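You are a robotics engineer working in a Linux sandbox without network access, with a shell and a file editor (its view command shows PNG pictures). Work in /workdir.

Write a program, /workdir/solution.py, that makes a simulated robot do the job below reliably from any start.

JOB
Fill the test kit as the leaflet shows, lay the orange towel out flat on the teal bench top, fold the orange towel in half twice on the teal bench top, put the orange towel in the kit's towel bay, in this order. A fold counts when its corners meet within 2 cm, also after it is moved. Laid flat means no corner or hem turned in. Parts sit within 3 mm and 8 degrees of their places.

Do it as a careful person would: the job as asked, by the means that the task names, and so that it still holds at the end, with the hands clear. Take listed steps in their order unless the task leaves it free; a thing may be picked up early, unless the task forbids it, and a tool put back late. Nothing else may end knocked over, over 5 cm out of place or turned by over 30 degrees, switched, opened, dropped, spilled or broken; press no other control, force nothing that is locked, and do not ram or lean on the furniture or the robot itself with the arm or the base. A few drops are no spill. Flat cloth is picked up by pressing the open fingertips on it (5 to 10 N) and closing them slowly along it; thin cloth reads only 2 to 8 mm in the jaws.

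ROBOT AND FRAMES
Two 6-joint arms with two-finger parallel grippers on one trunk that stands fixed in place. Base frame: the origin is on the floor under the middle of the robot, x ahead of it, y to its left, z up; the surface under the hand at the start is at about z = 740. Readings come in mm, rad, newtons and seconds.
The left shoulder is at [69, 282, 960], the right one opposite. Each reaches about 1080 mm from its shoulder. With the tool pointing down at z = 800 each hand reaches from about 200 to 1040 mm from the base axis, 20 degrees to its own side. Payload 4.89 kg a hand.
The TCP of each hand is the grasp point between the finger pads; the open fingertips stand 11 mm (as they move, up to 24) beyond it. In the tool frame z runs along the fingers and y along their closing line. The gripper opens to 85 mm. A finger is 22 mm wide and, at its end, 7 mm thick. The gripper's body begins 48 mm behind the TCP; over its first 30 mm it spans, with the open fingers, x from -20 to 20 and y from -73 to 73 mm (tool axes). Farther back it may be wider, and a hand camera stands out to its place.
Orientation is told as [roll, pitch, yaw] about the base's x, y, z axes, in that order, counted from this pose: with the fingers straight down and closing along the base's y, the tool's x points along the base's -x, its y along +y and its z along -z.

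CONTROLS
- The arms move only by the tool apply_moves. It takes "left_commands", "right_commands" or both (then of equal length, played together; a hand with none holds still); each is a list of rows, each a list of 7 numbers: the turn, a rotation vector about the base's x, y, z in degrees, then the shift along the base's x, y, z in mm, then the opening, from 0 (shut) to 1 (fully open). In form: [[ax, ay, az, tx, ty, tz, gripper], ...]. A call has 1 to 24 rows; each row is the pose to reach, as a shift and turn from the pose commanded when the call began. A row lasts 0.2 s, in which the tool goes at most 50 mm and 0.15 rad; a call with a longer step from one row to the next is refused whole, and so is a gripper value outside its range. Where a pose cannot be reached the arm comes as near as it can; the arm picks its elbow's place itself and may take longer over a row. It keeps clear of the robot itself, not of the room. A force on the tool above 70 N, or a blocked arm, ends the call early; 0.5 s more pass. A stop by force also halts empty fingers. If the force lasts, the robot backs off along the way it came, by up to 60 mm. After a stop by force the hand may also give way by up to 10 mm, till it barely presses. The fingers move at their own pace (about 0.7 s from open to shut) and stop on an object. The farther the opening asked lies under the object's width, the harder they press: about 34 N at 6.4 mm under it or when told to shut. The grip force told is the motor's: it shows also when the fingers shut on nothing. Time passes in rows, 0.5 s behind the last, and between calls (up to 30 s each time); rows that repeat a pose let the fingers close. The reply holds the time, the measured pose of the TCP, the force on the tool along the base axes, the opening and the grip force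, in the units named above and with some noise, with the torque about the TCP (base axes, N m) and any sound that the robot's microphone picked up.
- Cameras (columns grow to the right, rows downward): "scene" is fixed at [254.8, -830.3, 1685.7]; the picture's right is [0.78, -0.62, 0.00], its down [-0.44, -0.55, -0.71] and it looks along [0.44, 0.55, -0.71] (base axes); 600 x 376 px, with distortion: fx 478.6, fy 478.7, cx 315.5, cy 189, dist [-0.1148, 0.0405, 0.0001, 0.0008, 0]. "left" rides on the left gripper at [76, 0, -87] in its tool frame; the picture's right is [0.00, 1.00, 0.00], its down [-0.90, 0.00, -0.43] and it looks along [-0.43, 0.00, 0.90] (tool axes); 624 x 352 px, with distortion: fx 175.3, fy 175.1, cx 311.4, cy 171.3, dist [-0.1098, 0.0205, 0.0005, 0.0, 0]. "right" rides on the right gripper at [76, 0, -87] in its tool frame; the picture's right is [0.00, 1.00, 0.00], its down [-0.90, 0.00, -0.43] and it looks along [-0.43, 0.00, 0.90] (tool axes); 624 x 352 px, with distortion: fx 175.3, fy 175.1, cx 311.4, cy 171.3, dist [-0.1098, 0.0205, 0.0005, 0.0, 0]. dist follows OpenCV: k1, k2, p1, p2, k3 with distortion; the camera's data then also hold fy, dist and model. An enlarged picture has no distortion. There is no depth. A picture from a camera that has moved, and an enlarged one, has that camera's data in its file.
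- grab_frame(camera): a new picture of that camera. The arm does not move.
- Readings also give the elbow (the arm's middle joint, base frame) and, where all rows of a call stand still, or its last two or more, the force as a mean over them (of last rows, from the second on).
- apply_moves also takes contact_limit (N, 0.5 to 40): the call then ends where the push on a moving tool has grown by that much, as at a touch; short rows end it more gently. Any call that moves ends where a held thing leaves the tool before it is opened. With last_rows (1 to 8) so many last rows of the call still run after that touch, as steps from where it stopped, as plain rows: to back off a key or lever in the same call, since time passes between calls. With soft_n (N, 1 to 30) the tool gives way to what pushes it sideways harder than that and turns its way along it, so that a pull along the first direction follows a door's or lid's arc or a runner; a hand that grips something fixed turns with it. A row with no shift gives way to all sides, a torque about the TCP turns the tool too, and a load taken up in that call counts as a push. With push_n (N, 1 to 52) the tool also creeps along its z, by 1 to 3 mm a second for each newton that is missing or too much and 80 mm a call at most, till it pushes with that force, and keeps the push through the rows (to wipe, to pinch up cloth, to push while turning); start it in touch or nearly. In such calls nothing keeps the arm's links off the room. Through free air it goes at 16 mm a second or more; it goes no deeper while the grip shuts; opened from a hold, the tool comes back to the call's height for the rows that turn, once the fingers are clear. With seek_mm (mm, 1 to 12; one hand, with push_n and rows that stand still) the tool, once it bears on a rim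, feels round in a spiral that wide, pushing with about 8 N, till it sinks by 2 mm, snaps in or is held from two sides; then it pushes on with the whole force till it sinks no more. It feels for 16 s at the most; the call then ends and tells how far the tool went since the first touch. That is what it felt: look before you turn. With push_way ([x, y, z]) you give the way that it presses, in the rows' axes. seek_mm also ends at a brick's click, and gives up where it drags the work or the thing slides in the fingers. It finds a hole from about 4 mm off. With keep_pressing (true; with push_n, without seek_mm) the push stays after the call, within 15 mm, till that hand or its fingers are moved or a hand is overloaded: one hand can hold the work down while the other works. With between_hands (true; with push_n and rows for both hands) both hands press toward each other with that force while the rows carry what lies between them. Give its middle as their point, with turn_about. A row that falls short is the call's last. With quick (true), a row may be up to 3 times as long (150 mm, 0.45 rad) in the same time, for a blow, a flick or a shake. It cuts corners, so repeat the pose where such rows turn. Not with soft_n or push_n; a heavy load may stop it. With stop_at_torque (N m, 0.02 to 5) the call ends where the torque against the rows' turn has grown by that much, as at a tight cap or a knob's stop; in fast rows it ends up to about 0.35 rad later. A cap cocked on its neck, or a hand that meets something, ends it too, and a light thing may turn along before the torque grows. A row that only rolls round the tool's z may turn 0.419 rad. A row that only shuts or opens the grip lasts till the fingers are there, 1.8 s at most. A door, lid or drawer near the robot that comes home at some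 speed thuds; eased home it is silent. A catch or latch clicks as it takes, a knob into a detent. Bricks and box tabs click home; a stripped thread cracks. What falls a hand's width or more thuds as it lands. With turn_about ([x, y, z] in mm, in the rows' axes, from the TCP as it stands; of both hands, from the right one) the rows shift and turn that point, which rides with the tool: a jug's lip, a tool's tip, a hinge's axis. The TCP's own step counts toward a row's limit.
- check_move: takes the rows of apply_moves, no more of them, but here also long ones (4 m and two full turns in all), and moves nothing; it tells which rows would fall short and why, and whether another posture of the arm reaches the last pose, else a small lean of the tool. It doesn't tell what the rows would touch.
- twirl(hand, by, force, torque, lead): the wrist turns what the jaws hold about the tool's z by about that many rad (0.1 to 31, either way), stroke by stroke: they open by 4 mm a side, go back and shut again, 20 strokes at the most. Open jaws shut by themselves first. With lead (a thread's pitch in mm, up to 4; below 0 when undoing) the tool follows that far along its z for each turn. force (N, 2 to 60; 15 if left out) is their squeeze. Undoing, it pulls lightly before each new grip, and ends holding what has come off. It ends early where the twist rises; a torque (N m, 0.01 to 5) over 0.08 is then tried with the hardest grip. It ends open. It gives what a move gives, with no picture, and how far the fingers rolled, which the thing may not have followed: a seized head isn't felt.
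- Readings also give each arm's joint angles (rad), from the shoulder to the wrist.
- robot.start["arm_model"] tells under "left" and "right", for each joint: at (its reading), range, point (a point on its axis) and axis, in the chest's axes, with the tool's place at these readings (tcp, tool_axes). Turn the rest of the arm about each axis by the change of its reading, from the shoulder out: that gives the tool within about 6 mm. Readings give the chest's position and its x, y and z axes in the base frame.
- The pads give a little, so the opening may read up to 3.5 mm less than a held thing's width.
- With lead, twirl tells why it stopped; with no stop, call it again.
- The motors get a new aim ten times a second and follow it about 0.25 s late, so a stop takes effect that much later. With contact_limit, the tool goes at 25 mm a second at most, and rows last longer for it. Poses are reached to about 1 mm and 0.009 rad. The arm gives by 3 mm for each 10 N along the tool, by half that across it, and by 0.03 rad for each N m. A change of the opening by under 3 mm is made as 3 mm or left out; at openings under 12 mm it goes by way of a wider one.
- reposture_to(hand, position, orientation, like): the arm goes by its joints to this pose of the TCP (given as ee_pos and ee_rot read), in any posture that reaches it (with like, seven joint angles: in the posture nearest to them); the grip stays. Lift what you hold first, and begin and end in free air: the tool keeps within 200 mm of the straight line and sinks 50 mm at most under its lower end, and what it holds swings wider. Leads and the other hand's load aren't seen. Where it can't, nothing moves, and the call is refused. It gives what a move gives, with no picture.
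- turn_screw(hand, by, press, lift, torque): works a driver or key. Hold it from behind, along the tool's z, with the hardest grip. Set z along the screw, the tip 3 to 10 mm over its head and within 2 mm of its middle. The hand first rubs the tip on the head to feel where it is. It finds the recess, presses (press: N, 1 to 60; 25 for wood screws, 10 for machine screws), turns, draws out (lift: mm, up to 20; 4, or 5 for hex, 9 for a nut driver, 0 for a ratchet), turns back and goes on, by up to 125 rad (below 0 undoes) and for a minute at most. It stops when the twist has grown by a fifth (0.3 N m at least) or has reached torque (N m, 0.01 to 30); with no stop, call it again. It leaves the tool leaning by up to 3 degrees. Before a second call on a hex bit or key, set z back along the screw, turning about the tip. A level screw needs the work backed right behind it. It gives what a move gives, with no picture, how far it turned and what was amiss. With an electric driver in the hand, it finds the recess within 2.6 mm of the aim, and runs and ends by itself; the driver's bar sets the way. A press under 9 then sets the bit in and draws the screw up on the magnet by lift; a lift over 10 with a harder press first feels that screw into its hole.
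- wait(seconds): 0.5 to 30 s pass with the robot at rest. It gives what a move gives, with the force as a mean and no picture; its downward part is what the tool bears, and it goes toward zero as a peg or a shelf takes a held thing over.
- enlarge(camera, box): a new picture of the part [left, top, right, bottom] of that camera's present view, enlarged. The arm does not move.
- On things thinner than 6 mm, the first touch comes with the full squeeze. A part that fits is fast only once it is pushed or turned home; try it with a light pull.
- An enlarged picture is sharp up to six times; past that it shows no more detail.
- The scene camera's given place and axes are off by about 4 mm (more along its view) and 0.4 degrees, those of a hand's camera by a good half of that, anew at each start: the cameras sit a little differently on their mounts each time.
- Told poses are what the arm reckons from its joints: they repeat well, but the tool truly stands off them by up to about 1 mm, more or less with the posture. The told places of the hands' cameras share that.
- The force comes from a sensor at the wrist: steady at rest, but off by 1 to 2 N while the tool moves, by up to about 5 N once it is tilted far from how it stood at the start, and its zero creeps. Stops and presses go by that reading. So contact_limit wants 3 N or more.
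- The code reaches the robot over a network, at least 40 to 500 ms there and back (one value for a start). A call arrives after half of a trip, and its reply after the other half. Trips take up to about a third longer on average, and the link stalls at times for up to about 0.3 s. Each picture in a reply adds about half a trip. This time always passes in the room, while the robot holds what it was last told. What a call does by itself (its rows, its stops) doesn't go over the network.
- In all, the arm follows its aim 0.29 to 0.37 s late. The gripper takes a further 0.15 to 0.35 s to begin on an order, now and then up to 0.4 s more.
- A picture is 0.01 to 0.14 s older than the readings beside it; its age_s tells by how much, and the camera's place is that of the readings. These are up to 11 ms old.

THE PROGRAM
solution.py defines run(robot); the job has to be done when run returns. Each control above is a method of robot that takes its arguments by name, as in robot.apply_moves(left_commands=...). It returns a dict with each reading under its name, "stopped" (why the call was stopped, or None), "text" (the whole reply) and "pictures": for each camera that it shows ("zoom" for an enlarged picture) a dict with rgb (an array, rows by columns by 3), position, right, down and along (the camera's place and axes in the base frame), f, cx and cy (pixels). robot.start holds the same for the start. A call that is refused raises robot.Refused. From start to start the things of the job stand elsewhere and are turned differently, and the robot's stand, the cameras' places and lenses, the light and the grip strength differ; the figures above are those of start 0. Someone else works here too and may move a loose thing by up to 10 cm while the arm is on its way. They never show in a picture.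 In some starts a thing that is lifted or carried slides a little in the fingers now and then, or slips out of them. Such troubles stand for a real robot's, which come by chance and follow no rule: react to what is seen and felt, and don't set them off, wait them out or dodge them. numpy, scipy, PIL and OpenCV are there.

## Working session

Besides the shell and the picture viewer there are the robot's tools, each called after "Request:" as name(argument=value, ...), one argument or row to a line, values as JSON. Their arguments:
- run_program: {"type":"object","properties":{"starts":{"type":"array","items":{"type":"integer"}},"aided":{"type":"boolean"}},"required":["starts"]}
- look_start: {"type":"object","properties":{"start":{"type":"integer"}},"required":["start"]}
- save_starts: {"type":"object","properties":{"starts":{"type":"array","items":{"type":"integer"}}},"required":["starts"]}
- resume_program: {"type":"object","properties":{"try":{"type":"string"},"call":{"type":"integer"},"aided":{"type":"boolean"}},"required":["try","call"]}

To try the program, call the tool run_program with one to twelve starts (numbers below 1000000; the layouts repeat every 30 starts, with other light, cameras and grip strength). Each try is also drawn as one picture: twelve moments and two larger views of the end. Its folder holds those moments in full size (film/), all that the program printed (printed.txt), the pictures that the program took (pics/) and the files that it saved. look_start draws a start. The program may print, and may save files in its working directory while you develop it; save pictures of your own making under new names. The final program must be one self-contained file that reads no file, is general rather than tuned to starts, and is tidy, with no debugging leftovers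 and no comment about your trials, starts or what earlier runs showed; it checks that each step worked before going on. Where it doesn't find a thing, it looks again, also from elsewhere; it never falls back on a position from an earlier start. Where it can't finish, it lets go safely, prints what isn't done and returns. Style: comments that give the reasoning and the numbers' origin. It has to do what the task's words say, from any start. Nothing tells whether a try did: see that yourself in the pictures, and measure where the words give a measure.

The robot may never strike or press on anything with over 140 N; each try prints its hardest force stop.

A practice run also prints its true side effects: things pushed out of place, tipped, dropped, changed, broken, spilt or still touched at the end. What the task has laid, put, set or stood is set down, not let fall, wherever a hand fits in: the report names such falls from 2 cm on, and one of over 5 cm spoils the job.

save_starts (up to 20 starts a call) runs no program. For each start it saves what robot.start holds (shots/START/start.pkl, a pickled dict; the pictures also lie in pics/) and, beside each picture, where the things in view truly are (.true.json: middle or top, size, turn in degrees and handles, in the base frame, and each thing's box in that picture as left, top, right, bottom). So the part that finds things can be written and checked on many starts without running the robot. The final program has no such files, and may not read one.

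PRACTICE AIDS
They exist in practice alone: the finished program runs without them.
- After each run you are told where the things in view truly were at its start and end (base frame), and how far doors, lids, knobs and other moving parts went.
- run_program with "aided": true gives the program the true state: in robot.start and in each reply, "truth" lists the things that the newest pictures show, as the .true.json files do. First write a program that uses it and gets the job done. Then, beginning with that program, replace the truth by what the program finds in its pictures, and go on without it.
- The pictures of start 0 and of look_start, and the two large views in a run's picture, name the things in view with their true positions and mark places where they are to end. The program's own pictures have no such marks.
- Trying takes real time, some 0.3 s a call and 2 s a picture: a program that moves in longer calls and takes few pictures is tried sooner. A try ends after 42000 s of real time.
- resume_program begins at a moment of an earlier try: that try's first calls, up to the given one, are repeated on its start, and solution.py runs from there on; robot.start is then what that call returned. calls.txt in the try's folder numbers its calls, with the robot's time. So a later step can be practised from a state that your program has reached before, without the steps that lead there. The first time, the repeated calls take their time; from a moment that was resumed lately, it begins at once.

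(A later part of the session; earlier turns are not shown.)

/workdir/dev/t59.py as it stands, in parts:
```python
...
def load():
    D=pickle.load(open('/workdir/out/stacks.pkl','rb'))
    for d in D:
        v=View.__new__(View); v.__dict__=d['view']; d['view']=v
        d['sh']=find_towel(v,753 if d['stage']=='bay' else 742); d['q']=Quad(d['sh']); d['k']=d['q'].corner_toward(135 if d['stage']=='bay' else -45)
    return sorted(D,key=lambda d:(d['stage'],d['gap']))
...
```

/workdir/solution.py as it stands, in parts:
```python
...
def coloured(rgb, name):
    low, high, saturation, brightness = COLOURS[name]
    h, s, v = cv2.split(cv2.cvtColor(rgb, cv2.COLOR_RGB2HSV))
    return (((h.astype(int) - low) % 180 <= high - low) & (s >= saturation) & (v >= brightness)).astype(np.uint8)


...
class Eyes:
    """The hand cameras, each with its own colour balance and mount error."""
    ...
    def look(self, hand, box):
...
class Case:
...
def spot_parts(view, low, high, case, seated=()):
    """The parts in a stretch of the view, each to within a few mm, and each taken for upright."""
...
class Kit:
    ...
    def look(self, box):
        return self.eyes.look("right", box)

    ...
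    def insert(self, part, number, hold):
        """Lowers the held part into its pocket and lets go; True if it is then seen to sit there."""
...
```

```bash
cd /workdir; sed -n 1,80p src/40_kit.py; echo ......; sed -n 296,402p src/40_kit.py; cat src/90_run.py; ls dev
```

```text
# ---------------------------------------------------------------- filling the kit

OVERLAP = 13.0     # parts are held by this much of their top, so the fingers stay above the case's rim
CAMERA_ARM = 76.0  # the camera rides this far behind the TCP
# Places to search from. From the first the camera takes in most of what the right hand can reach.
LOOKOUTS = [(540, -250, 1130), (450, -420, 1130), (650, -330, 1180), (540, -50, 1130)]


def finger_room(place, yaw, opening, obstacles):
    """Least gap between the two fingers (22 mm wide, 7 thick) and the obstacles, given as rows of (x, y, radius)."""
    obstacles = np.reshape(obstacles, (-1, 3))
    along, across = np.abs(turned(obstacles[:, :2] - place, -yaw)).T
    gaps = np.hypot(np.maximum(along - 11, 0), np.maximum(np.abs(across - opening / 2 - 3.5) - 3.5, 0))
    return (gaps - obstacles[:, 2]).min(initial=99.0)


class Kit:
    """The right hand fills the case, pocket by pocket."""

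    def __init__(self, arms, eyes):
        self.arms, self.eyes = arms, eyes
        self.case = None
        self.loose = []     # parts seen on the bench
        self.misses = []    # those that, seen from close by, were not what the present pocket takes
        self.cloth = []     # the towel round the part last approached
        self.empty = list(range(len(POCKETS)))

    def go(self, *goals, **settings):
        return self.arms.move(right=list(goals), **settings)

    def look(self, box):
        return self.eyes.look("right", box)

    def rise_to(self, position, opening=FULL_OPENING):
        """Up first where the hand is low, so that it never sweeps over the parts or into the leaflet."""
        position = np.array(position, float)
        while spare_reach("right", position) < 10:
            position -= (8, 8, 0)
        self.go((self.arms.above("right", 880), None, None), (position, facing(), opening))

    def belonging(self, number):
        kind, place, _ = POCKETS[number]
        return Part(kind, self.case.point(place), POCKET_FLOOR)

    def seated(self):
        return [self.belonging(n) for n in range(len(POCKETS)) if n not in self.empty]

    # ------------------------------------------------------------ finding things

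    def locate_case(self, opening=FULL_OPENING):
        overhead = [at(self.case.point((CAMERA_ARM + 10, 0)), 1000)] if self.case else []
        for lookout in overhead + LOOKOUTS:
            self.rise_to(lookout, opening)
            view = self.look(WIDE)
            case = find_case(view, self.empty)
            if case is None:
                continue
            self.case = refine_case(view, case, self.empty)[0] if len(self.empty) > 2 else case
            if len(self.empty) <= 2:
                # Too few rims are left to go by, so the outer dials stand in for them.
                red, blue = (measure_part(view, self.belonging(n)) for n in (0, 2))
                if red and blue:
                    self.case = Case((red.place + blue.place) / 2, angle_of(blue.place - red.place) - 90)
            return view
        raise Unfinished("the kit's case is not to be seen")

    def calibrate(self):
        for _ in range(3):
            views = [self.locate_case()]
            middle = at(self.case.point((-28, 0)), FOAM + 110)
            self.go((middle, facing(-60), None))
            for yaw in (-90, 90):
                self.go((None, facing(yaw), None))
                views.append(self.look([152, 50, 472, 230]))
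            mount, case, error = fit_mount(views, self.case)
            # The views disagree when the case was moved between them.
            if error < 0.35 and np.abs(mount[:3]).max() < 9:
                self.eyes.mount["right"], self.case = mount, case
......

        def merit(yaw, width, by_its_ends):
            return (min(finger_room(part.place, yaw, width + 11, obstacles), 4) - 3 * by_its_ends - abs(yaw) / 200
                    - 9 * sum(abs(wrapped(yaw - other, 180)) < 25 for other in failed))

        yaw, width, _ = max((grip for grip in grips if abs(grip[0]) <= 125), key=lambda grip: merit(*grip))
        low = level + tip_length(width)
        self.go((at(part.place, BENCH + 125), facing(yaw), width + 11),
                (at(part.place, low + max(2 * part.radius, part.height) + 5), None, None))
        self.go((at(part.place, low), None, None), step=5, options={"contact_limit": 4})
        self.arms.grip(right=0)
        if not self.holding(min(part.width, part.height)):
            self.release(width + 11, BENCH + 110)
            failed.append(yaw)
            return False
        if part.tilt == 90:
            yaw = np.clip(wrapped(yaw + way - part.turn, 180 if part.kind in GAUGES else 360), -125, 125)
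        self.set_aside(self.arms.width("right"), spot, yaw, hang + tip_length(width))
        return True

    def quarter_turn(self, part, way):
        """Grips the part with the tool leaning 50 degrees toward way and sets it down leaning 40 degrees back,
        so that the end that pointed toward way ends on top. The camera is on the low side at the lesser lean."""
        def pose(point, height, lean, opening=None):
            axes = tilted(way, lean) @ facing(way)
            return at(point, BENCH + height) + axes[:, 2] * (depth - tip_length(part.width)), axes, opening

        # At that lean a pad's corner stands 9 mm lower than its middle. Small parts are taken 21 mm from their foot.
        depth, ahead = (8, 0) if part.kind in GAUGES else (0, 21 - part.height / 2)
        before, after = max(0.87 * part.radius, 10), part.height / 2 + ahead
        if part.kind in GAUGES or part.tilt == 180:
            before, after = (part.radius, part.height / 2)[::1 if part.tilt == 90 else -1]
        point, opening = part.place + ahead * heading(way) * (part.tilt == 90), 2 * part.radius + 12
        self.go((self.arms.above("right", BENCH + 120), facing(way), None), pose(point, 90, 50, opening),
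                pose(point, before + 30, 50))
        self.go(pose(point, before, 50), step=5, options={"contact_limit": 4})
        self.arms.grip(right=0)
        if self.holding(part.width):
            # Turning about the grip, the part's foot sweeps down by up to 30 mm.
            self.go(pose(point, 48, 50), pose(point, 48, -40), pose(point, after + 12, -40), step=25)
            self.go(pose(point, after - 8, -40), step=3, options={"contact_limit": 3})
        self.arms.grip(right=opening)
        self.go((self.arms.above("right", BENCH + 115), None, None), step=25)
        self.go((at(point, BENCH + 130), facing(way), None))

    def stand_up(self, part):
        """Makes a part that has toppled, or is astray in the case, stand upright on the bench.
        If it stands so already, returns it as measured from above."""
        spot, failed = None, []
        for _ in range(8):
            part, view = self.examine(part)
            if part is None or part.tilt == 0 and part.base == BENCH:
                break
            if spot is None:
                spot, way = self.clear_spot()
            # Which face of a gauge on its rim is the dial does not show; going on the same way brings it up in time.
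            askew = wrapped(part.turn - way, 180 if part.kind in GAUGES else 360) if part.tilt == 90 else 0
            if part.tilt and np.linalg.norm(part.place - spot) < 30 and abs(askew) < 12:
                self.quarter_turn(part, way + askew)
            elif self.fetch(part, spot, way, failed):
                part, failed = Part(part.kind, spot), []
        if part is not None and spot is None:
            return measure_part(view, part)
        self.loose = []
        if part is not None:
            self.misses = []
        return None

    def inspect(self):
        """Looks at the case anew and checks the pockets that should be full."""
        view = self.locate_case()
        self.empty = [n for n in range(len(POCKETS)) if n in self.empty or not shows_part(view, self.belonging(n))]
        return view

    def clear_case(self):
        """Takes out whatever lies loose in the case."""
        for _ in range(3):
            view = self.inspect()
            strays = [p for p in spot_parts(view, self.case.origin - 150, self.case.origin + (280, 150), self.case,
                                            self.seated()) if p.base != BENCH]
            if not strays:
                return
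            self.stand_up(strays[0])

    def fill(self):
        self.calibrate()
        for _ in range(4 * len(POCKETS)):
            number = self.empty[0]
            part = self.approach(POCKETS[number][0])
            if part is None:
                continue
            take_yaw, put_yaw = self.choose_yaws(part, number)
            hold = self.take(part, take_yaw)
            if hold is None:
                self.stand_up(part)
                continue
            self.loose.remove(part)
            seated = self.aim_at_pocket(part, number, put_yaw, hold) and self.insert(part, number, hold)
            if seated:
                self.empty.remove(number)
                self.misses = []
            if not seated or not self.empty:
                self.clear_case()
                self.loose = []
            if not self.empty:
                return
        raise Unfinished("the kit is not full")


def let_go_safely(arms):
    """Lowers whatever a hand still holds until it touches, lets go, and lifts the hands clear."""
    for hand in HANDS:
        if arms.opening[hand] == 0 and arms.width(hand) > 0.5:
            lowest = at(arms.position(hand), TIPS_DOWN + 10)
            arms.move(step=10, options={"contact_limit": 4}, **{hand: (lowest, None, None)})
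            arms.grip(**{hand: min(arms.width(hand) + 25, FULL_OPENING)})
        arms.move(**{hand: (arms.above(hand, 950), None, None)})


def run(robot):
    arms, eyes = Arms(robot), Eyes(robot)
    kit = Kit(arms, eyes)
    try:
        # Out of the right hand's way, and out of its pictures.
        arms.move(left=(np.array([480.0, 470.0, 1080.0]), facing(), None))
        kit.fill()
        Towel(arms, eyes, kit).put_away()
        print("The towel lies folded in its bay.")
    except (Unfinished, robot.Refused) as trouble:
        print(f"Not done: the towel is not stowed. What stopped the work: {trouble}.")
        let_go_safely(arms)
    missing = ", ".join(POCKETS[number][0] for number in kit.empty)
    print(f"Not done: these pockets of the kit are empty: {missing}." if missing else "The kit is full.")
60_towel_old.py
base.py
build.py
cam.py
cols.py
dims.py
expo.py
fitcase.py
gaps.py
harness.py
kin.py
lib.py
main_kit.py
mock.py
mock2.py
mock3.py
mont.py
old_60_towel.txt
old_60_towel_013.txt
pk.py
pu.py
rs.py
seq.py
sf.py
sg.py
sheet.py
solution_033.py
solution_042.py
solution_043.py
sq.py
src_042
src_043
src_ctx10
src_ctx11
src_ctx6
src_ctx9
states.py
sub.py
t1.py
t10.py
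t11.py
t12.py
t13.py
t14.py
t15.py
t16.py
t17.py
t18.py
t19.py
t2.py
t20.py
t21.py
t22.py
t23.py
t24.py
t25.py
t26.py
t27.py
t28.py
t29.py
t3.py
t30.py
t31.py
t32.py
t33.py
t34.py
t35.py
t36.py
t37.py
t38.py
t39.py
t4.py
t40.py
t41.py
t42.py
t43.py
t44.py
t45.py
t46.py
t47.py
t48.py
t49.py
t5.py
t50.py
t51.py
t52.py
t53.py
t54.py
t55.py
t56.py
t57.py
t58.py
t59.py
t6.py
t60.py
t7.py
t8.py
t9.py
x0.py
x1.py
x10.py
x11.py
x12.py
x13.py
x14.py
x15.py
x16.py
x17.py
x18.py
x19.py
x2.py
x20.py
x21.py
x22.py
x3.py
x4.py
x5.py
x6.py
x7.py
x8.py
x9.py
```

```bash
cd /workdir; python3 - <<'E'
from PIL import Image
import glob
fs=sorted(glob.glob('runs/043_start236/pics/*_zoom.png'))
print(len(fs),[f[-12:-9] for f in fs[:30]])
sel=[fs[i] for i in (0,4,5,13,14,15,16,17,18)]
W=Image.new('RGB',(1800,1200))
for i,f in enumerate(sel):
    im=Image.open(f).convert('RGB'); print(f,im.size); im.thumbnail((600,400)); W.paste(im,((i%3)*600,(i//3)*400))
W.save('out/a.png')
E
```

```text
323 ['003', '007', '009', '012', '015', '021', '028', '031', '037', '045', '047', '055', '061', '064', '066', '069', '071', '074', '076', '079', '081', '084', '086', '089', '091', '094', '096', '099', '101', '103']
runs/043_start236/pics/003_zoom.png (624, 350)
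runs/043_start236/pics/015_zoom.png (624, 350)
runs/043_start236/pics/021_zoom.png (624, 350)
runs/043_start236/pics/064_zoom.png (624, 350)
runs/043_start236/pics/066_zoom.png (624, 350)
runs/043_start236/pics/069_zoom.png (624, 350)
runs/043_start236/pics/071_zoom.png (624, 350)
runs/043_start236/pics/074_zoom.png (624, 350)
runs/043_start236/pics/076_zoom.png (624, 350)
```

View /workdir/out/a.png

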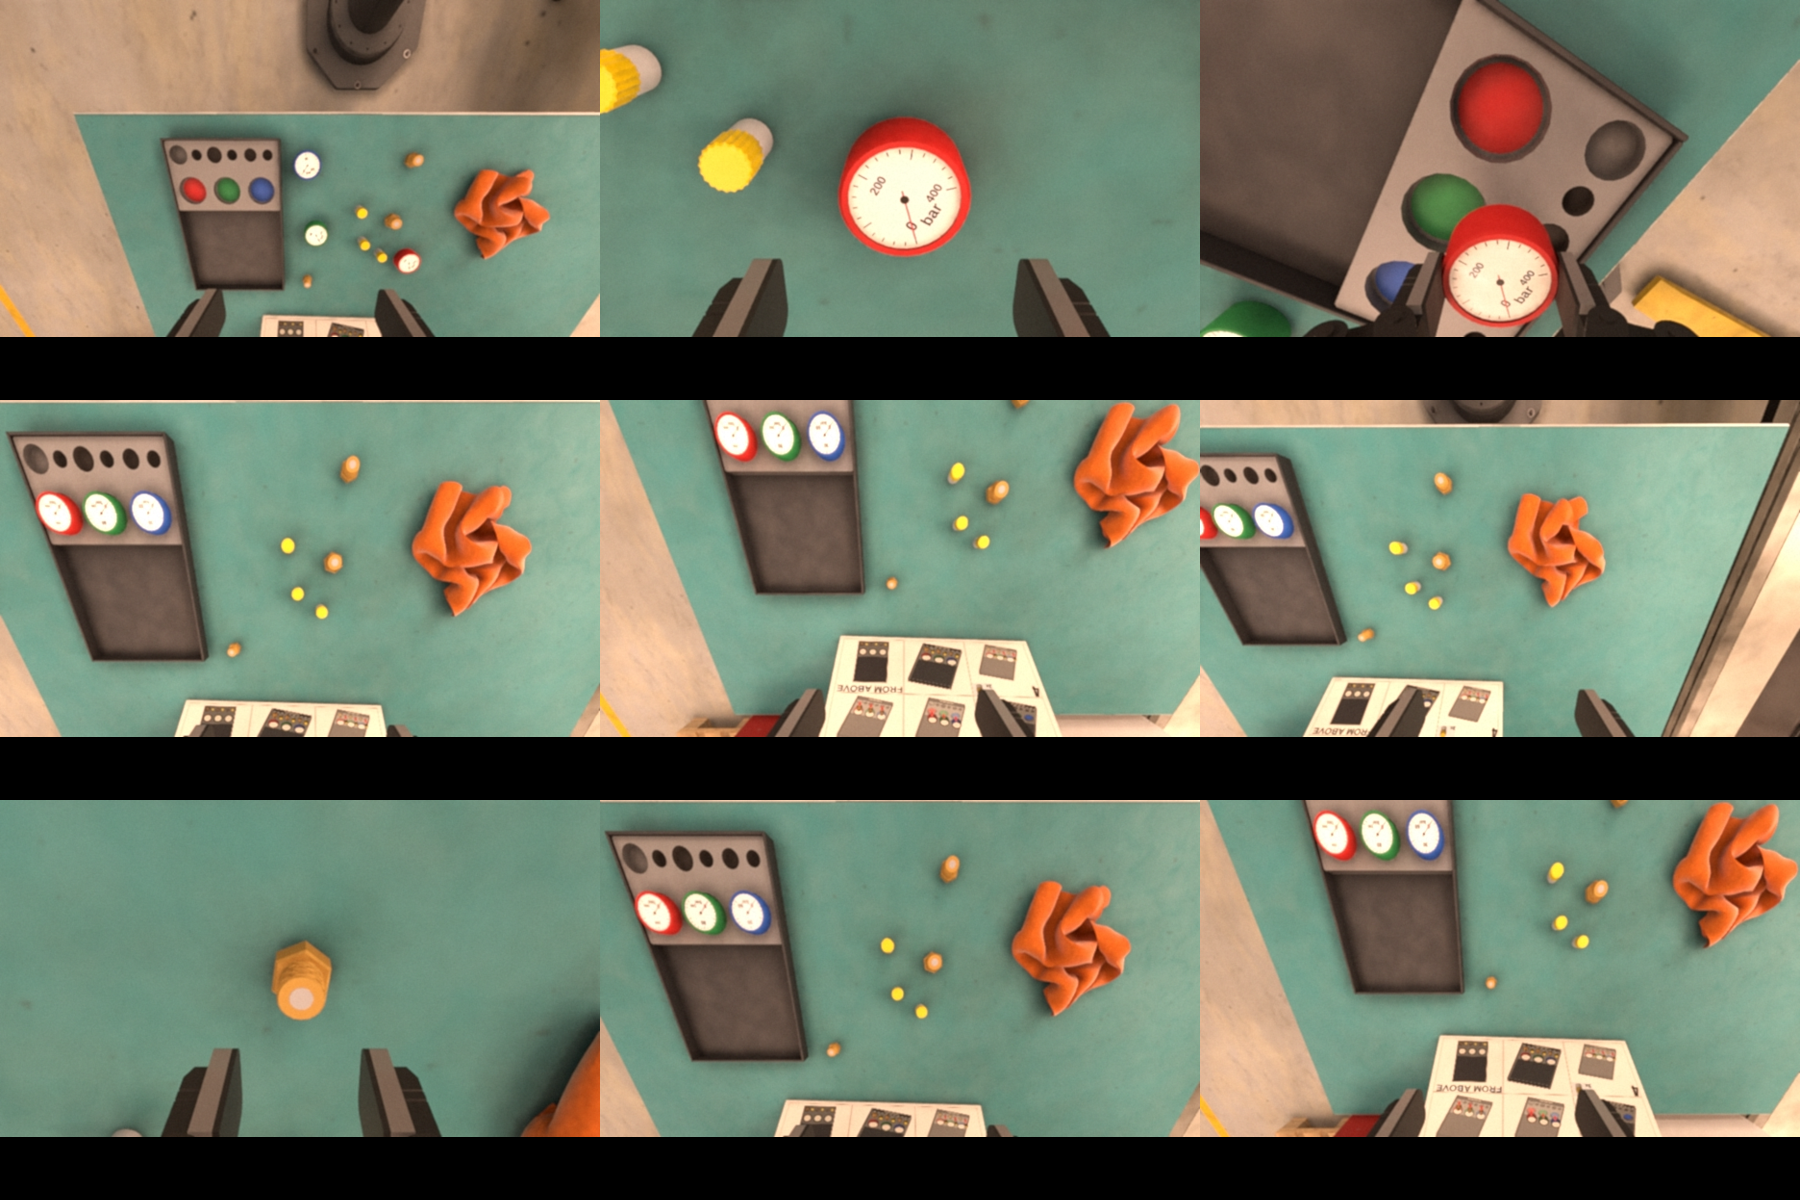

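```bash
cd /workdir; cat runs/043_start236/pics/071_zoom.json; echo; cat > dev/t61.py <<'E'
import sys,json,glob,numpy as np,cv2
from PIL import Image
sys.path.insert(0,'/workdir')
import solution as S
def pic(f):
    j=json.load(open(f.replace('.png','.json'))); j['rgb']=np.array(Image.open(f).convert('RGB')); return j
class R:
    def __init__(s,f): s.f=f
    def enlarge(s,**k): return {'pictures':{'zoom':pic(s.f)}}
def view(f):
    e=S.Eyes(R(f)); v=e.look('right',None); v.g=e.gain['right']; return v
if __name__=='__main__':
    case=S.Case((537,-395),0)
    ims=[]
    for n in ('064','071','012'):
        f=f'runs/043_start236/pics/{n}_zoom.png'
        v=view(f); print(n,v.g,v.white,v.glares)
        print([(p.kind,p.place.round()) for p in S.spot_parts(v,v.place[:2]-(220,480),v.place[:2]+(320,480),case) if p.base==S.BENCH])
        raw=pic(f)['rgb']
        ims.append(np.hstack([raw,v.rgb,np.dstack([S.coloured(v.rgb,c)*255 for c in('brass','yellow','orange')])]))
        if n=='071':
            for y in range(150,215,6): print(y,raw[y,300],v.rgb[y,300],cv2.cvtColor(v.rgb,cv2.COLOR_RGB2HSV)[y,300])
    Image.fromarray(np.vstack(ims)).save('out/a.png')
E
python3 dev/t61.py
```

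```text
{"position": [407.2, -31.5, 932.1], "right": [0.0005, 1.0, -0.0038], "down": [0.9039, 0.001, 0.4278], "along": [0.4278, -0.0036, -0.9039], "f": 490.4, "cx": 310.0, "cy": 212.6, "age_s": 0.017}
064 [1. 1. 1.] 255.0 False
[('large', array([483., -32.]))]
071 [1. 1. 1.] 255.0 False
[]
150 [69 81 66] [69 81 66] [54 47 81]
156 [140  95  40] [140  95  40] [ 17 182 140]
162 [184 120  53] [184 120  53] [ 15 182 184]
168 [187 116  46] [187 116  46] [ 15 192 187]
174 [164 102  42] [164 102  42] [ 15 190 164]
180 [173 108  44] [173 108  44] [ 15 190 173]
186 [203 128  55] [203 128  55] [ 15 186 203]
192 [251 164  73] [251 164  73] [ 15 181 251]
198 [250 163  73] [250 163  73] [ 15 181 250]
204 [238 167 106] [238 167 106] [ 14 141 238]
210 [240 163  94] [240 163  94] [ 14 155 240]
012 [1. 1. 1.] 255.0 False
[('red', array([696.,  -4.])), ('green', array([ 630., -214.])), ('blue', array([ 493., -235.]))]
```

View /workdir/out/a.png

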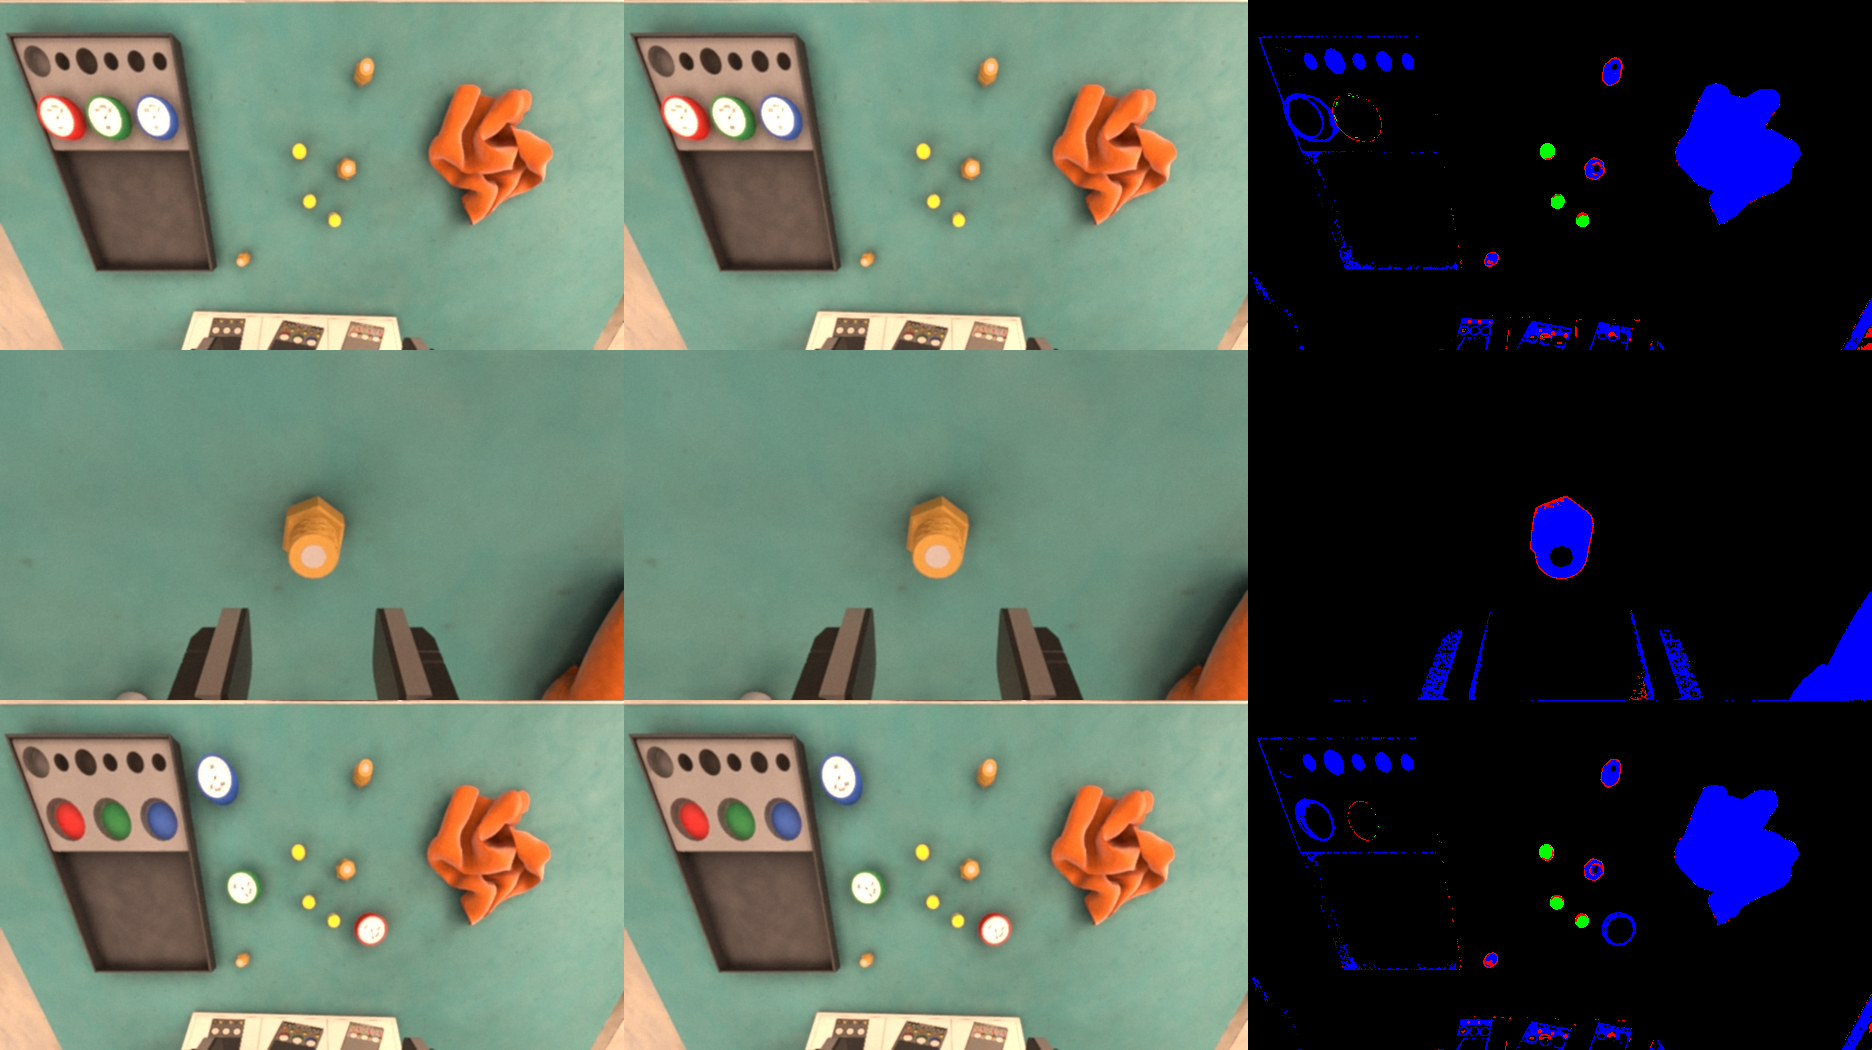

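```bash
cd /workdir; ls runs | wc -l; for r in runs/*; do n=$(ls $r/pics 2>/dev/null | grep -c png); echo -n "${r#runs/}:$n "; done | fold -w 200; echo; ls shots | tr '\n' ' '; ls shots/0 shots/0/pics; cat shots/0/pics/*right.true.json | head -c 1500; grep -n "teal" src/*.py
```

```text
222
004_start7:0 005_start7:0 006_start7:0 007_start10:0 007_start11:0 007_start3:0 007_start8:0 008_start10:0 009_start11:0 009_start12:0 009_start13:0 009_start15:0 009_start16:0 009_start18:0 009_start
23:0 009_start24:0 009_start26:0 009_start27:0 009_start3:0 009_start9:0 010_start11:0 010_start12:0 010_start13:0 010_start15:0 010_start16:0 010_start18:0 010_start23:0 010_start24:0 010_start26:0 0
10_start27:0 010_start3:0 010_start9:0 011_start18:0 012_start0:0 012_start1:0 012_start10:0 012_start11:0 012_start2:0 012_start3:0 012_start4:0 012_start5:0 012_start6:0 012_start7:0 012_start8:0 01
2_start9:0 013_start12:0 013_start13:0 013_start14:0 013_start15:0 013_start16:0 013_start17:0 013_start18:0 013_start19:0 013_start20:0 013_start21:0 013_start22:0 013_start23:0 014_start0:0 014_star
t1:0 014_start2:0 014_start3:0 015_start0:0 016_start0:0 017_start30:0 017_start31:0 017_start32:0 017_start33:0 017_start34:0 017_start35:0 017_start36:0 017_start37:0 017_start38:0 017_start39:0 017
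_start40:0 017_start41:0 018_start42:0 018_start43:0 018_start44:0 018_start45:0 018_start46:0 018_start47:0 018_start48:0 018_start49:0 018_start50:0 018_start51:0 018_start52:0 018_start53:0 019_sta
rt31:0 020_start31:0 021_start31:0 022_start31:0 023_start51:0 023_start60:0 023_start61:0 023_start62:0 023_start63:0 023_start64:0 023_start65:0 023_start66:0 023_start67:0 023_start68:0 023_start70
:0 023_start71:0 024_start31:0 025_start101:0 025_start72:0 025_start73:0 025_start74:0 025_start75:0 025_start76:0 025_start77:0 025_start78:0 025_start79:0 025_start80:0 025_start83:0 025_start94:0 
026_start31:0 027_start120:0 027_start121:0 027_start122:0 027_start123:0 027_start125:0 027_start126:0 027_start127:0 027_start128:0 027_start129:0 027_start130:0 027_start131:0 027_start135:0 028_st
art122:0 029_start122:59 029_start123:59 029_start124:52 029_start132:49 029_start133:59 029_start135:52 029_start136:48 029_start137:49 029_start139:52 029_start143:60 029_start147:49 029_start161:64
 030_start150:54 030_start151:82 030_start155:54 030_start156:53 030_start157:58 030_start158:52 030_start159:70 030_start160:59 030_start164:59 030_start168:52 030_start170:70 030_start171:50 031_sta
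rt122:72 031_start151:53 031_start159:50 031_start172:50 031_start173:50 031_start174:37 031_start175:55 031_start176:50 031_start178:55 031_start179:52 031_start51:63 031_start62:62 032_start174:50 0
33_start200:55 033_start201:51 033_start202:55 033_start203:52 033_start204:144 033_start205:60 033_start206:52 033_start207:55 033_start208:55 033_start209:76 033_start210:57 033_start211:60 034_star
t204:0 035_start212:63 035_start213:76 035_start214:78 035_start215:73 035_start216:99 035_start217:69 035_start218:61 035_start219:93 035_start220:59 035_start221:76 035_start222:89 035_start223:78 0
36_start205:30 037_start216:11 038_start216:12 039_start216:7 040_start216:12 041_start216:25 042_start224:57 042_start225:57 042_start226:58 042_start227:55 042_start228:67 042_start229:93 042_start2
30:65 042_start231:70 042_start232:117 042_start233:56 042_start234:58 042_start235:67 043_start236:326 043_start237:59 043_start238:56 043_start239:70 043_start240:56 043_start241:63 043_start242:58 
043_start243:67 043_start244:58 043_start245:57 043_start246:58 043_start247:67 
0 1 10 11 12 13 14 15 16 17 18 19 2 20 21 22 23 24 25 26 27 28 29 3 4 5 6 7 8 9 shots/0:
pics
start.pkl

shots/0/pics:
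000_left.json
000_left.png
000_left.true.json
000_right.json
000_right.png
000_right.true.json
000_scene.json
000_scene.png
000_scene.true.json
{"time_s": 0.0, "things": [{"name": "blue test gauge", "centre": [508.0, 44.0, 755.0], "size": [52.0, 52.0, 30.0], "yaw": -125.0, "tilt": 0, "foot_top_z": [740.0, 770.0], "box": [435, 47, 470, 79]}, {"name": "green test gauge", "centre": [410.0, -153.0, 755.0], "size": [52.0, 52.0, 30.0], "yaw": -144.0, "tilt": 0, "foot_top_z": [740.0, 770.0], "box": [351, -20, 384, 21]}, {"name": "red test gauge", "centre": [662.0, -26.0, 755.0], "size": [52.0, 52.0, 30.0], "yaw": -79.0, "tilt": 0, "foot_top_z": [740.0, 770.0], "box": [395, 120, 421, 144]}, {"name": "small test adapter", "centre": [653.0, 70.0, 756.0], "size": [22.0, 19.0, 32.0], "yaw": -102.0, "tilt": 0, "foot_top_z": [740.0, 772.0], "box": [437, 124, 453, 134]}, {"name": "test coupling", "centre": [500.0, -47.0, 758.0], "size": [20.0, 20.0, 36.0], "yaw": 111.0, "tilt": 0, "foot_top_z": [740.0, 776.0], "box": [404, 47, 423, 62]}, {"name": "medium test adapter", "centre": [533.0, -139.0, 756.0], "size": [27.0, 23.0, 32.0], "yaw": -115.0, "tilt": 0, "foot_top_z": [740.0, 772.0], "box": [361, 63, 375, 78]}, {"name": "test coupling", "centre": [682.0, -179.0, 758.0], "size": [20.0, 20.0, 36.0], "yaw": -141.0, "tilt": 0, "foot_top_z": [740.0, 776.0], "box": [340, 134, 350, 146]}, {"name": "large test adapter", "centre": [685.0, -119.0, 756.0], "size": [32.0, 28.0, 32.0], "yaw": 107.0, "tilt": 0, "foot_top_z": [740.0, 772.0], "box": [361, 133, 376, 148]}, {"name": "test coupling", "centre": [589.0, -114.0, 758.0], "size": [20.0, src/20_vision.py:78:# yellow 28, green 69, teal 90, blue 110; the limits lie about half way between neighbours.
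src/20_vision.py:81:           "green": (52, 75, 85, 30), "teal": (76, 104, 58, 25), "blue": (102, 125, 100, 30)}
src/20_vision.py:136:        bench = picture["rgb"][coloured(picture["rgb"], "teal") > 0]
src/30_kit_vision.py:64:    teal = np.clip((plan.rgb @ np.float32([-1, 2, -1]) - 4) / 14, 0, 1)
src/30_kit_vision.py:66:    foam = np.clip((whiteness(plan.rgb) - 60) / 35, 0, 1) * (1 - teal)
src/30_kit_vision.py:67:    teal[~plan.seen] = 0.5
src/30_kit_vision.py:81:                 + contrast(teal, within(local, CASE_OUTLINE, 24) & ~box, box))
src/30_kit_vision.py:208:    teal, orange = (warmth(plan.rgb) < -15).astype(np.uint8), coloured(plan.rgb, "orange")
src/30_kit_vision.py:221:            bench, cloth = (plan.sample(field, spot + circle(ring)).mean() for field in (teal, orange))
src/40_kit.py:234:        bare = ndimage.distance_transform_edt(coloured(plan.rgb, "teal") & plan.seen) * plan.grain
src/50_towel_vision.py:182:    teal = cv2.morphologyEx(coloured(plan.rgb, "teal") & plan.seen, cv2.MORPH_OPEN, plan.disc(11))
src/50_towel_vision.py:185:    for inside, seen in ((teal, plan.seen), (teal.T[:, ::-1], plan.seen.T[:, ::-1])):
src/50_towel_vision.py:190:        # Where the towel covers the edge the teal begins later, never earlier.
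src/50_towel_vision.py:193:    return plan.point((depths[0], len(teal) - 1 - depths[1]))
```

Request:
save_starts(
  starts=[1000,1001,1002,1003,1004,1005,1006,1007,1008,1009,1010,1011,1012,1013,1014,1015,1016,1017,1018,1019],
)

```text
shots/1000: start.pkl, pics/000_scene.true.json, pics/000_right.true.json, pics/000_left.true.json
shots/1001: start.pkl, pics/000_scene.true.json, pics/000_right.true.json, pics/000_left.true.json
shots/1002: start.pkl, pics/000_scene.true.json, pics/000_right.true.json, pics/000_left.true.json
shots/1003: start.pkl, pics/000_scene.true.json, pics/000_right.true.json, pics/000_left.true.json
shots/1004: start.pkl, pics/000_scene.true.json, pics/000_right.true.json, pics/000_left.true.json
shots/1005: start.pkl, pics/000_scene.true.json, pics/000_right.true.json, pics/000_left.true.json
shots/1006: start.pkl, pics/000_scene.true.json, pics/000_right.true.json, pics/000_left.true.json
shots/1007: start.pkl, pics/000_scene.true.json, pics/000_right.true.json, pics/000_left.true.json
shots/1008: start.pkl, pics/000_scene.true.json, pics/000_right.true.json, pics/000_left.true.json
shots/1009: start.pkl, pics/000_scene.true.json, pics/000_right.true.json, pics/000_left.true.json
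shots/1010: start.pkl, pics/000_scene.true.json, pics/000_right.true.json, pics/000_left.true.json
shots/1011: start.pkl, pics/000_scene.true.json, pics/000_right.true.json, pics/000_left.true.json
shots/1012: start.pkl, pics/000_scene.true.json, pics/000_right.true.json, pics/000_left.true.json
shots/1013: start.pkl, pics/000_scene.true.json, pics/000_right.true.json, pics/000_left.true.json
shots/1014: start.pkl, pics/000_scene.true.json, pics/000_right.true.json, pics/000_left.true.json
shots/1015: start.pkl, pics/000_scene.true.json, pics/000_right.true.json, pics/000_left.true.json
shots/1016: start.pkl, pics/000_scene.true.json, pics/000_right.true.json, pics/000_left.true.json
shots/1017: start.pkl, pics/000_scene.true.json, pics/000_right.true.json, pics/000_left.true.json
shots/1018: start.pkl, pics/000_scene.true.json, pics/000_right.true.json, pics/000_left.true.json
shots/1019: start.pkl, pics/000_scene.true.json, pics/000_right.true.json, pics/000_left.true.json
```

Request:
save_starts(
  starts=[1020,1021,1022,1023,1024,1025,1026,1027,1028,1029,1030,1031,1032,1033,1034,1035,1036,1037,1038,1039],
)

```text
shots/1020: start.pkl, pics/000_scene.true.json, pics/000_right.true.json, pics/000_left.true.json
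shots/1021: start.pkl, pics/000_scene.true.json, pics/000_right.true.json, pics/000_left.true.json
shots/1022: start.pkl, pics/000_scene.true.json, pics/000_right.true.json, pics/000_left.true.json
shots/1023: start.pkl, pics/000_scene.true.json, pics/000_right.true.json, pics/000_left.true.json
shots/1024: start.pkl, pics/000_scene.true.json, pics/000_right.true.json, pics/000_left.true.json
shots/1025: start.pkl, pics/000_scene.true.json, pics/000_right.true.json, pics/000_left.true.json
shots/1026: start.pkl, pics/000_scene.true.json, pics/000_right.true.json, pics/000_left.true.json
shots/1027: start.pkl, pics/000_scene.true.json, pics/000_right.true.json, pics/000_left.true.json
shots/1028: start.pkl, pics/000_scene.true.json, pics/000_right.true.json, pics/000_left.true.json
shots/1029: start.pkl, pics/000_scene.true.json, pics/000_right.true.json, pics/000_left.true.json
shots/1030: start.pkl, pics/000_scene.true.json, pics/000_right.true.json, pics/000_left.true.json
shots/1031: start.pkl, pics/000_scene.true.json, pics/000_right.true.json, pics/000_left.true.json
shots/1032: start.pkl, pics/000_scene.true.json, pics/000_right.true.json, pics/000_left.true.json
shots/1033: start.pkl, pics/000_scene.true.json, pics/000_right.true.json, pics/000_left.true.json
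shots/1034: start.pkl, pics/000_scene.true.json, pics/000_right.true.json, pics/000_left.true.json
shots/1035: start.pkl, pics/000_scene.true.json, pics/000_right.true.json, pics/000_left.true.json
shots/1036: start.pkl, pics/000_scene.true.json, pics/000_right.true.json, pics/000_left.true.json
shots/1037: start.pkl, pics/000_scene.true.json, pics/000_right.true.json, pics/000_left.true.json
shots/1038: start.pkl, pics/000_scene.true.json, pics/000_right.true.json, pics/000_left.true.json
shots/1039: start.pkl, pics/000_scene.true.json, pics/000_right.true.json, pics/000_left.true.json
```

Request:
save_starts(
  starts=[1040,1041,1042,1043,1044,1045,1046,1047,1048,1049,1050,1051,1052,1053,1054,1055,1056,1057,1058,1059],
)

```text
shots/1040: start.pkl, pics/000_scene.true.json, pics/000_right.true.json, pics/000_left.true.json
shots/1041: start.pkl, pics/000_scene.true.json, pics/000_right.true.json, pics/000_left.true.json
shots/1042: start.pkl, pics/000_scene.true.json, pics/000_right.true.json, pics/000_left.true.json
shots/1043: start.pkl, pics/000_scene.true.json, pics/000_right.true.json, pics/000_left.true.json
shots/1044: start.pkl, pics/000_scene.true.json, pics/000_right.true.json, pics/000_left.true.json
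shots/1045: start.pkl, pics/000_scene.true.json, pics/000_right.true.json, pics/000_left.true.json
shots/1046: start.pkl, pics/000_scene.true.json, pics/000_right.true.json, pics/000_left.true.json
shots/1047: start.pkl, pics/000_scene.true.json, pics/000_right.true.json, pics/000_left.true.json
shots/1048: start.pkl, pics/000_scene.true.json, pics/000_right.true.json, pics/000_left.true.json
shots/1049: start.pkl, pics/000_scene.true.json, pics/000_right.true.json, pics/000_left.true.json
shots/1050: start.pkl, pics/000_scene.true.json, pics/000_right.true.json, pics/000_left.true.json
shots/1051: start.pkl, pics/000_scene.true.json, pics/000_right.true.json, pics/000_left.true.json
shots/1052: start.pkl, pics/000_scene.true.json, pics/000_right.true.json, pics/000_left.true.json
shots/1053: start.pkl, pics/000_scene.true.json, pics/000_right.true.json, pics/000_left.true.json
shots/1054: start.pkl, pics/000_scene.true.json, pics/000_right.true.json, pics/000_left.true.json
shots/1055: start.pkl, pics/000_scene.true.json, pics/000_right.true.json, pics/000_left.true.json
shots/1056: start.pkl, pics/000_scene.true.json, pics/000_right.true.json, pics/000_left.true.json
shots/1057: start.pkl, pics/000_scene.true.json, pics/000_right.true.json, pics/000_left.true.json
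shots/1058: start.pkl, pics/000_scene.true.json, pics/000_right.true.json, pics/000_left.true.json
shots/1059: start.pkl, pics/000_scene.true.json, pics/000_right.true.json, pics/000_left.true.json
```

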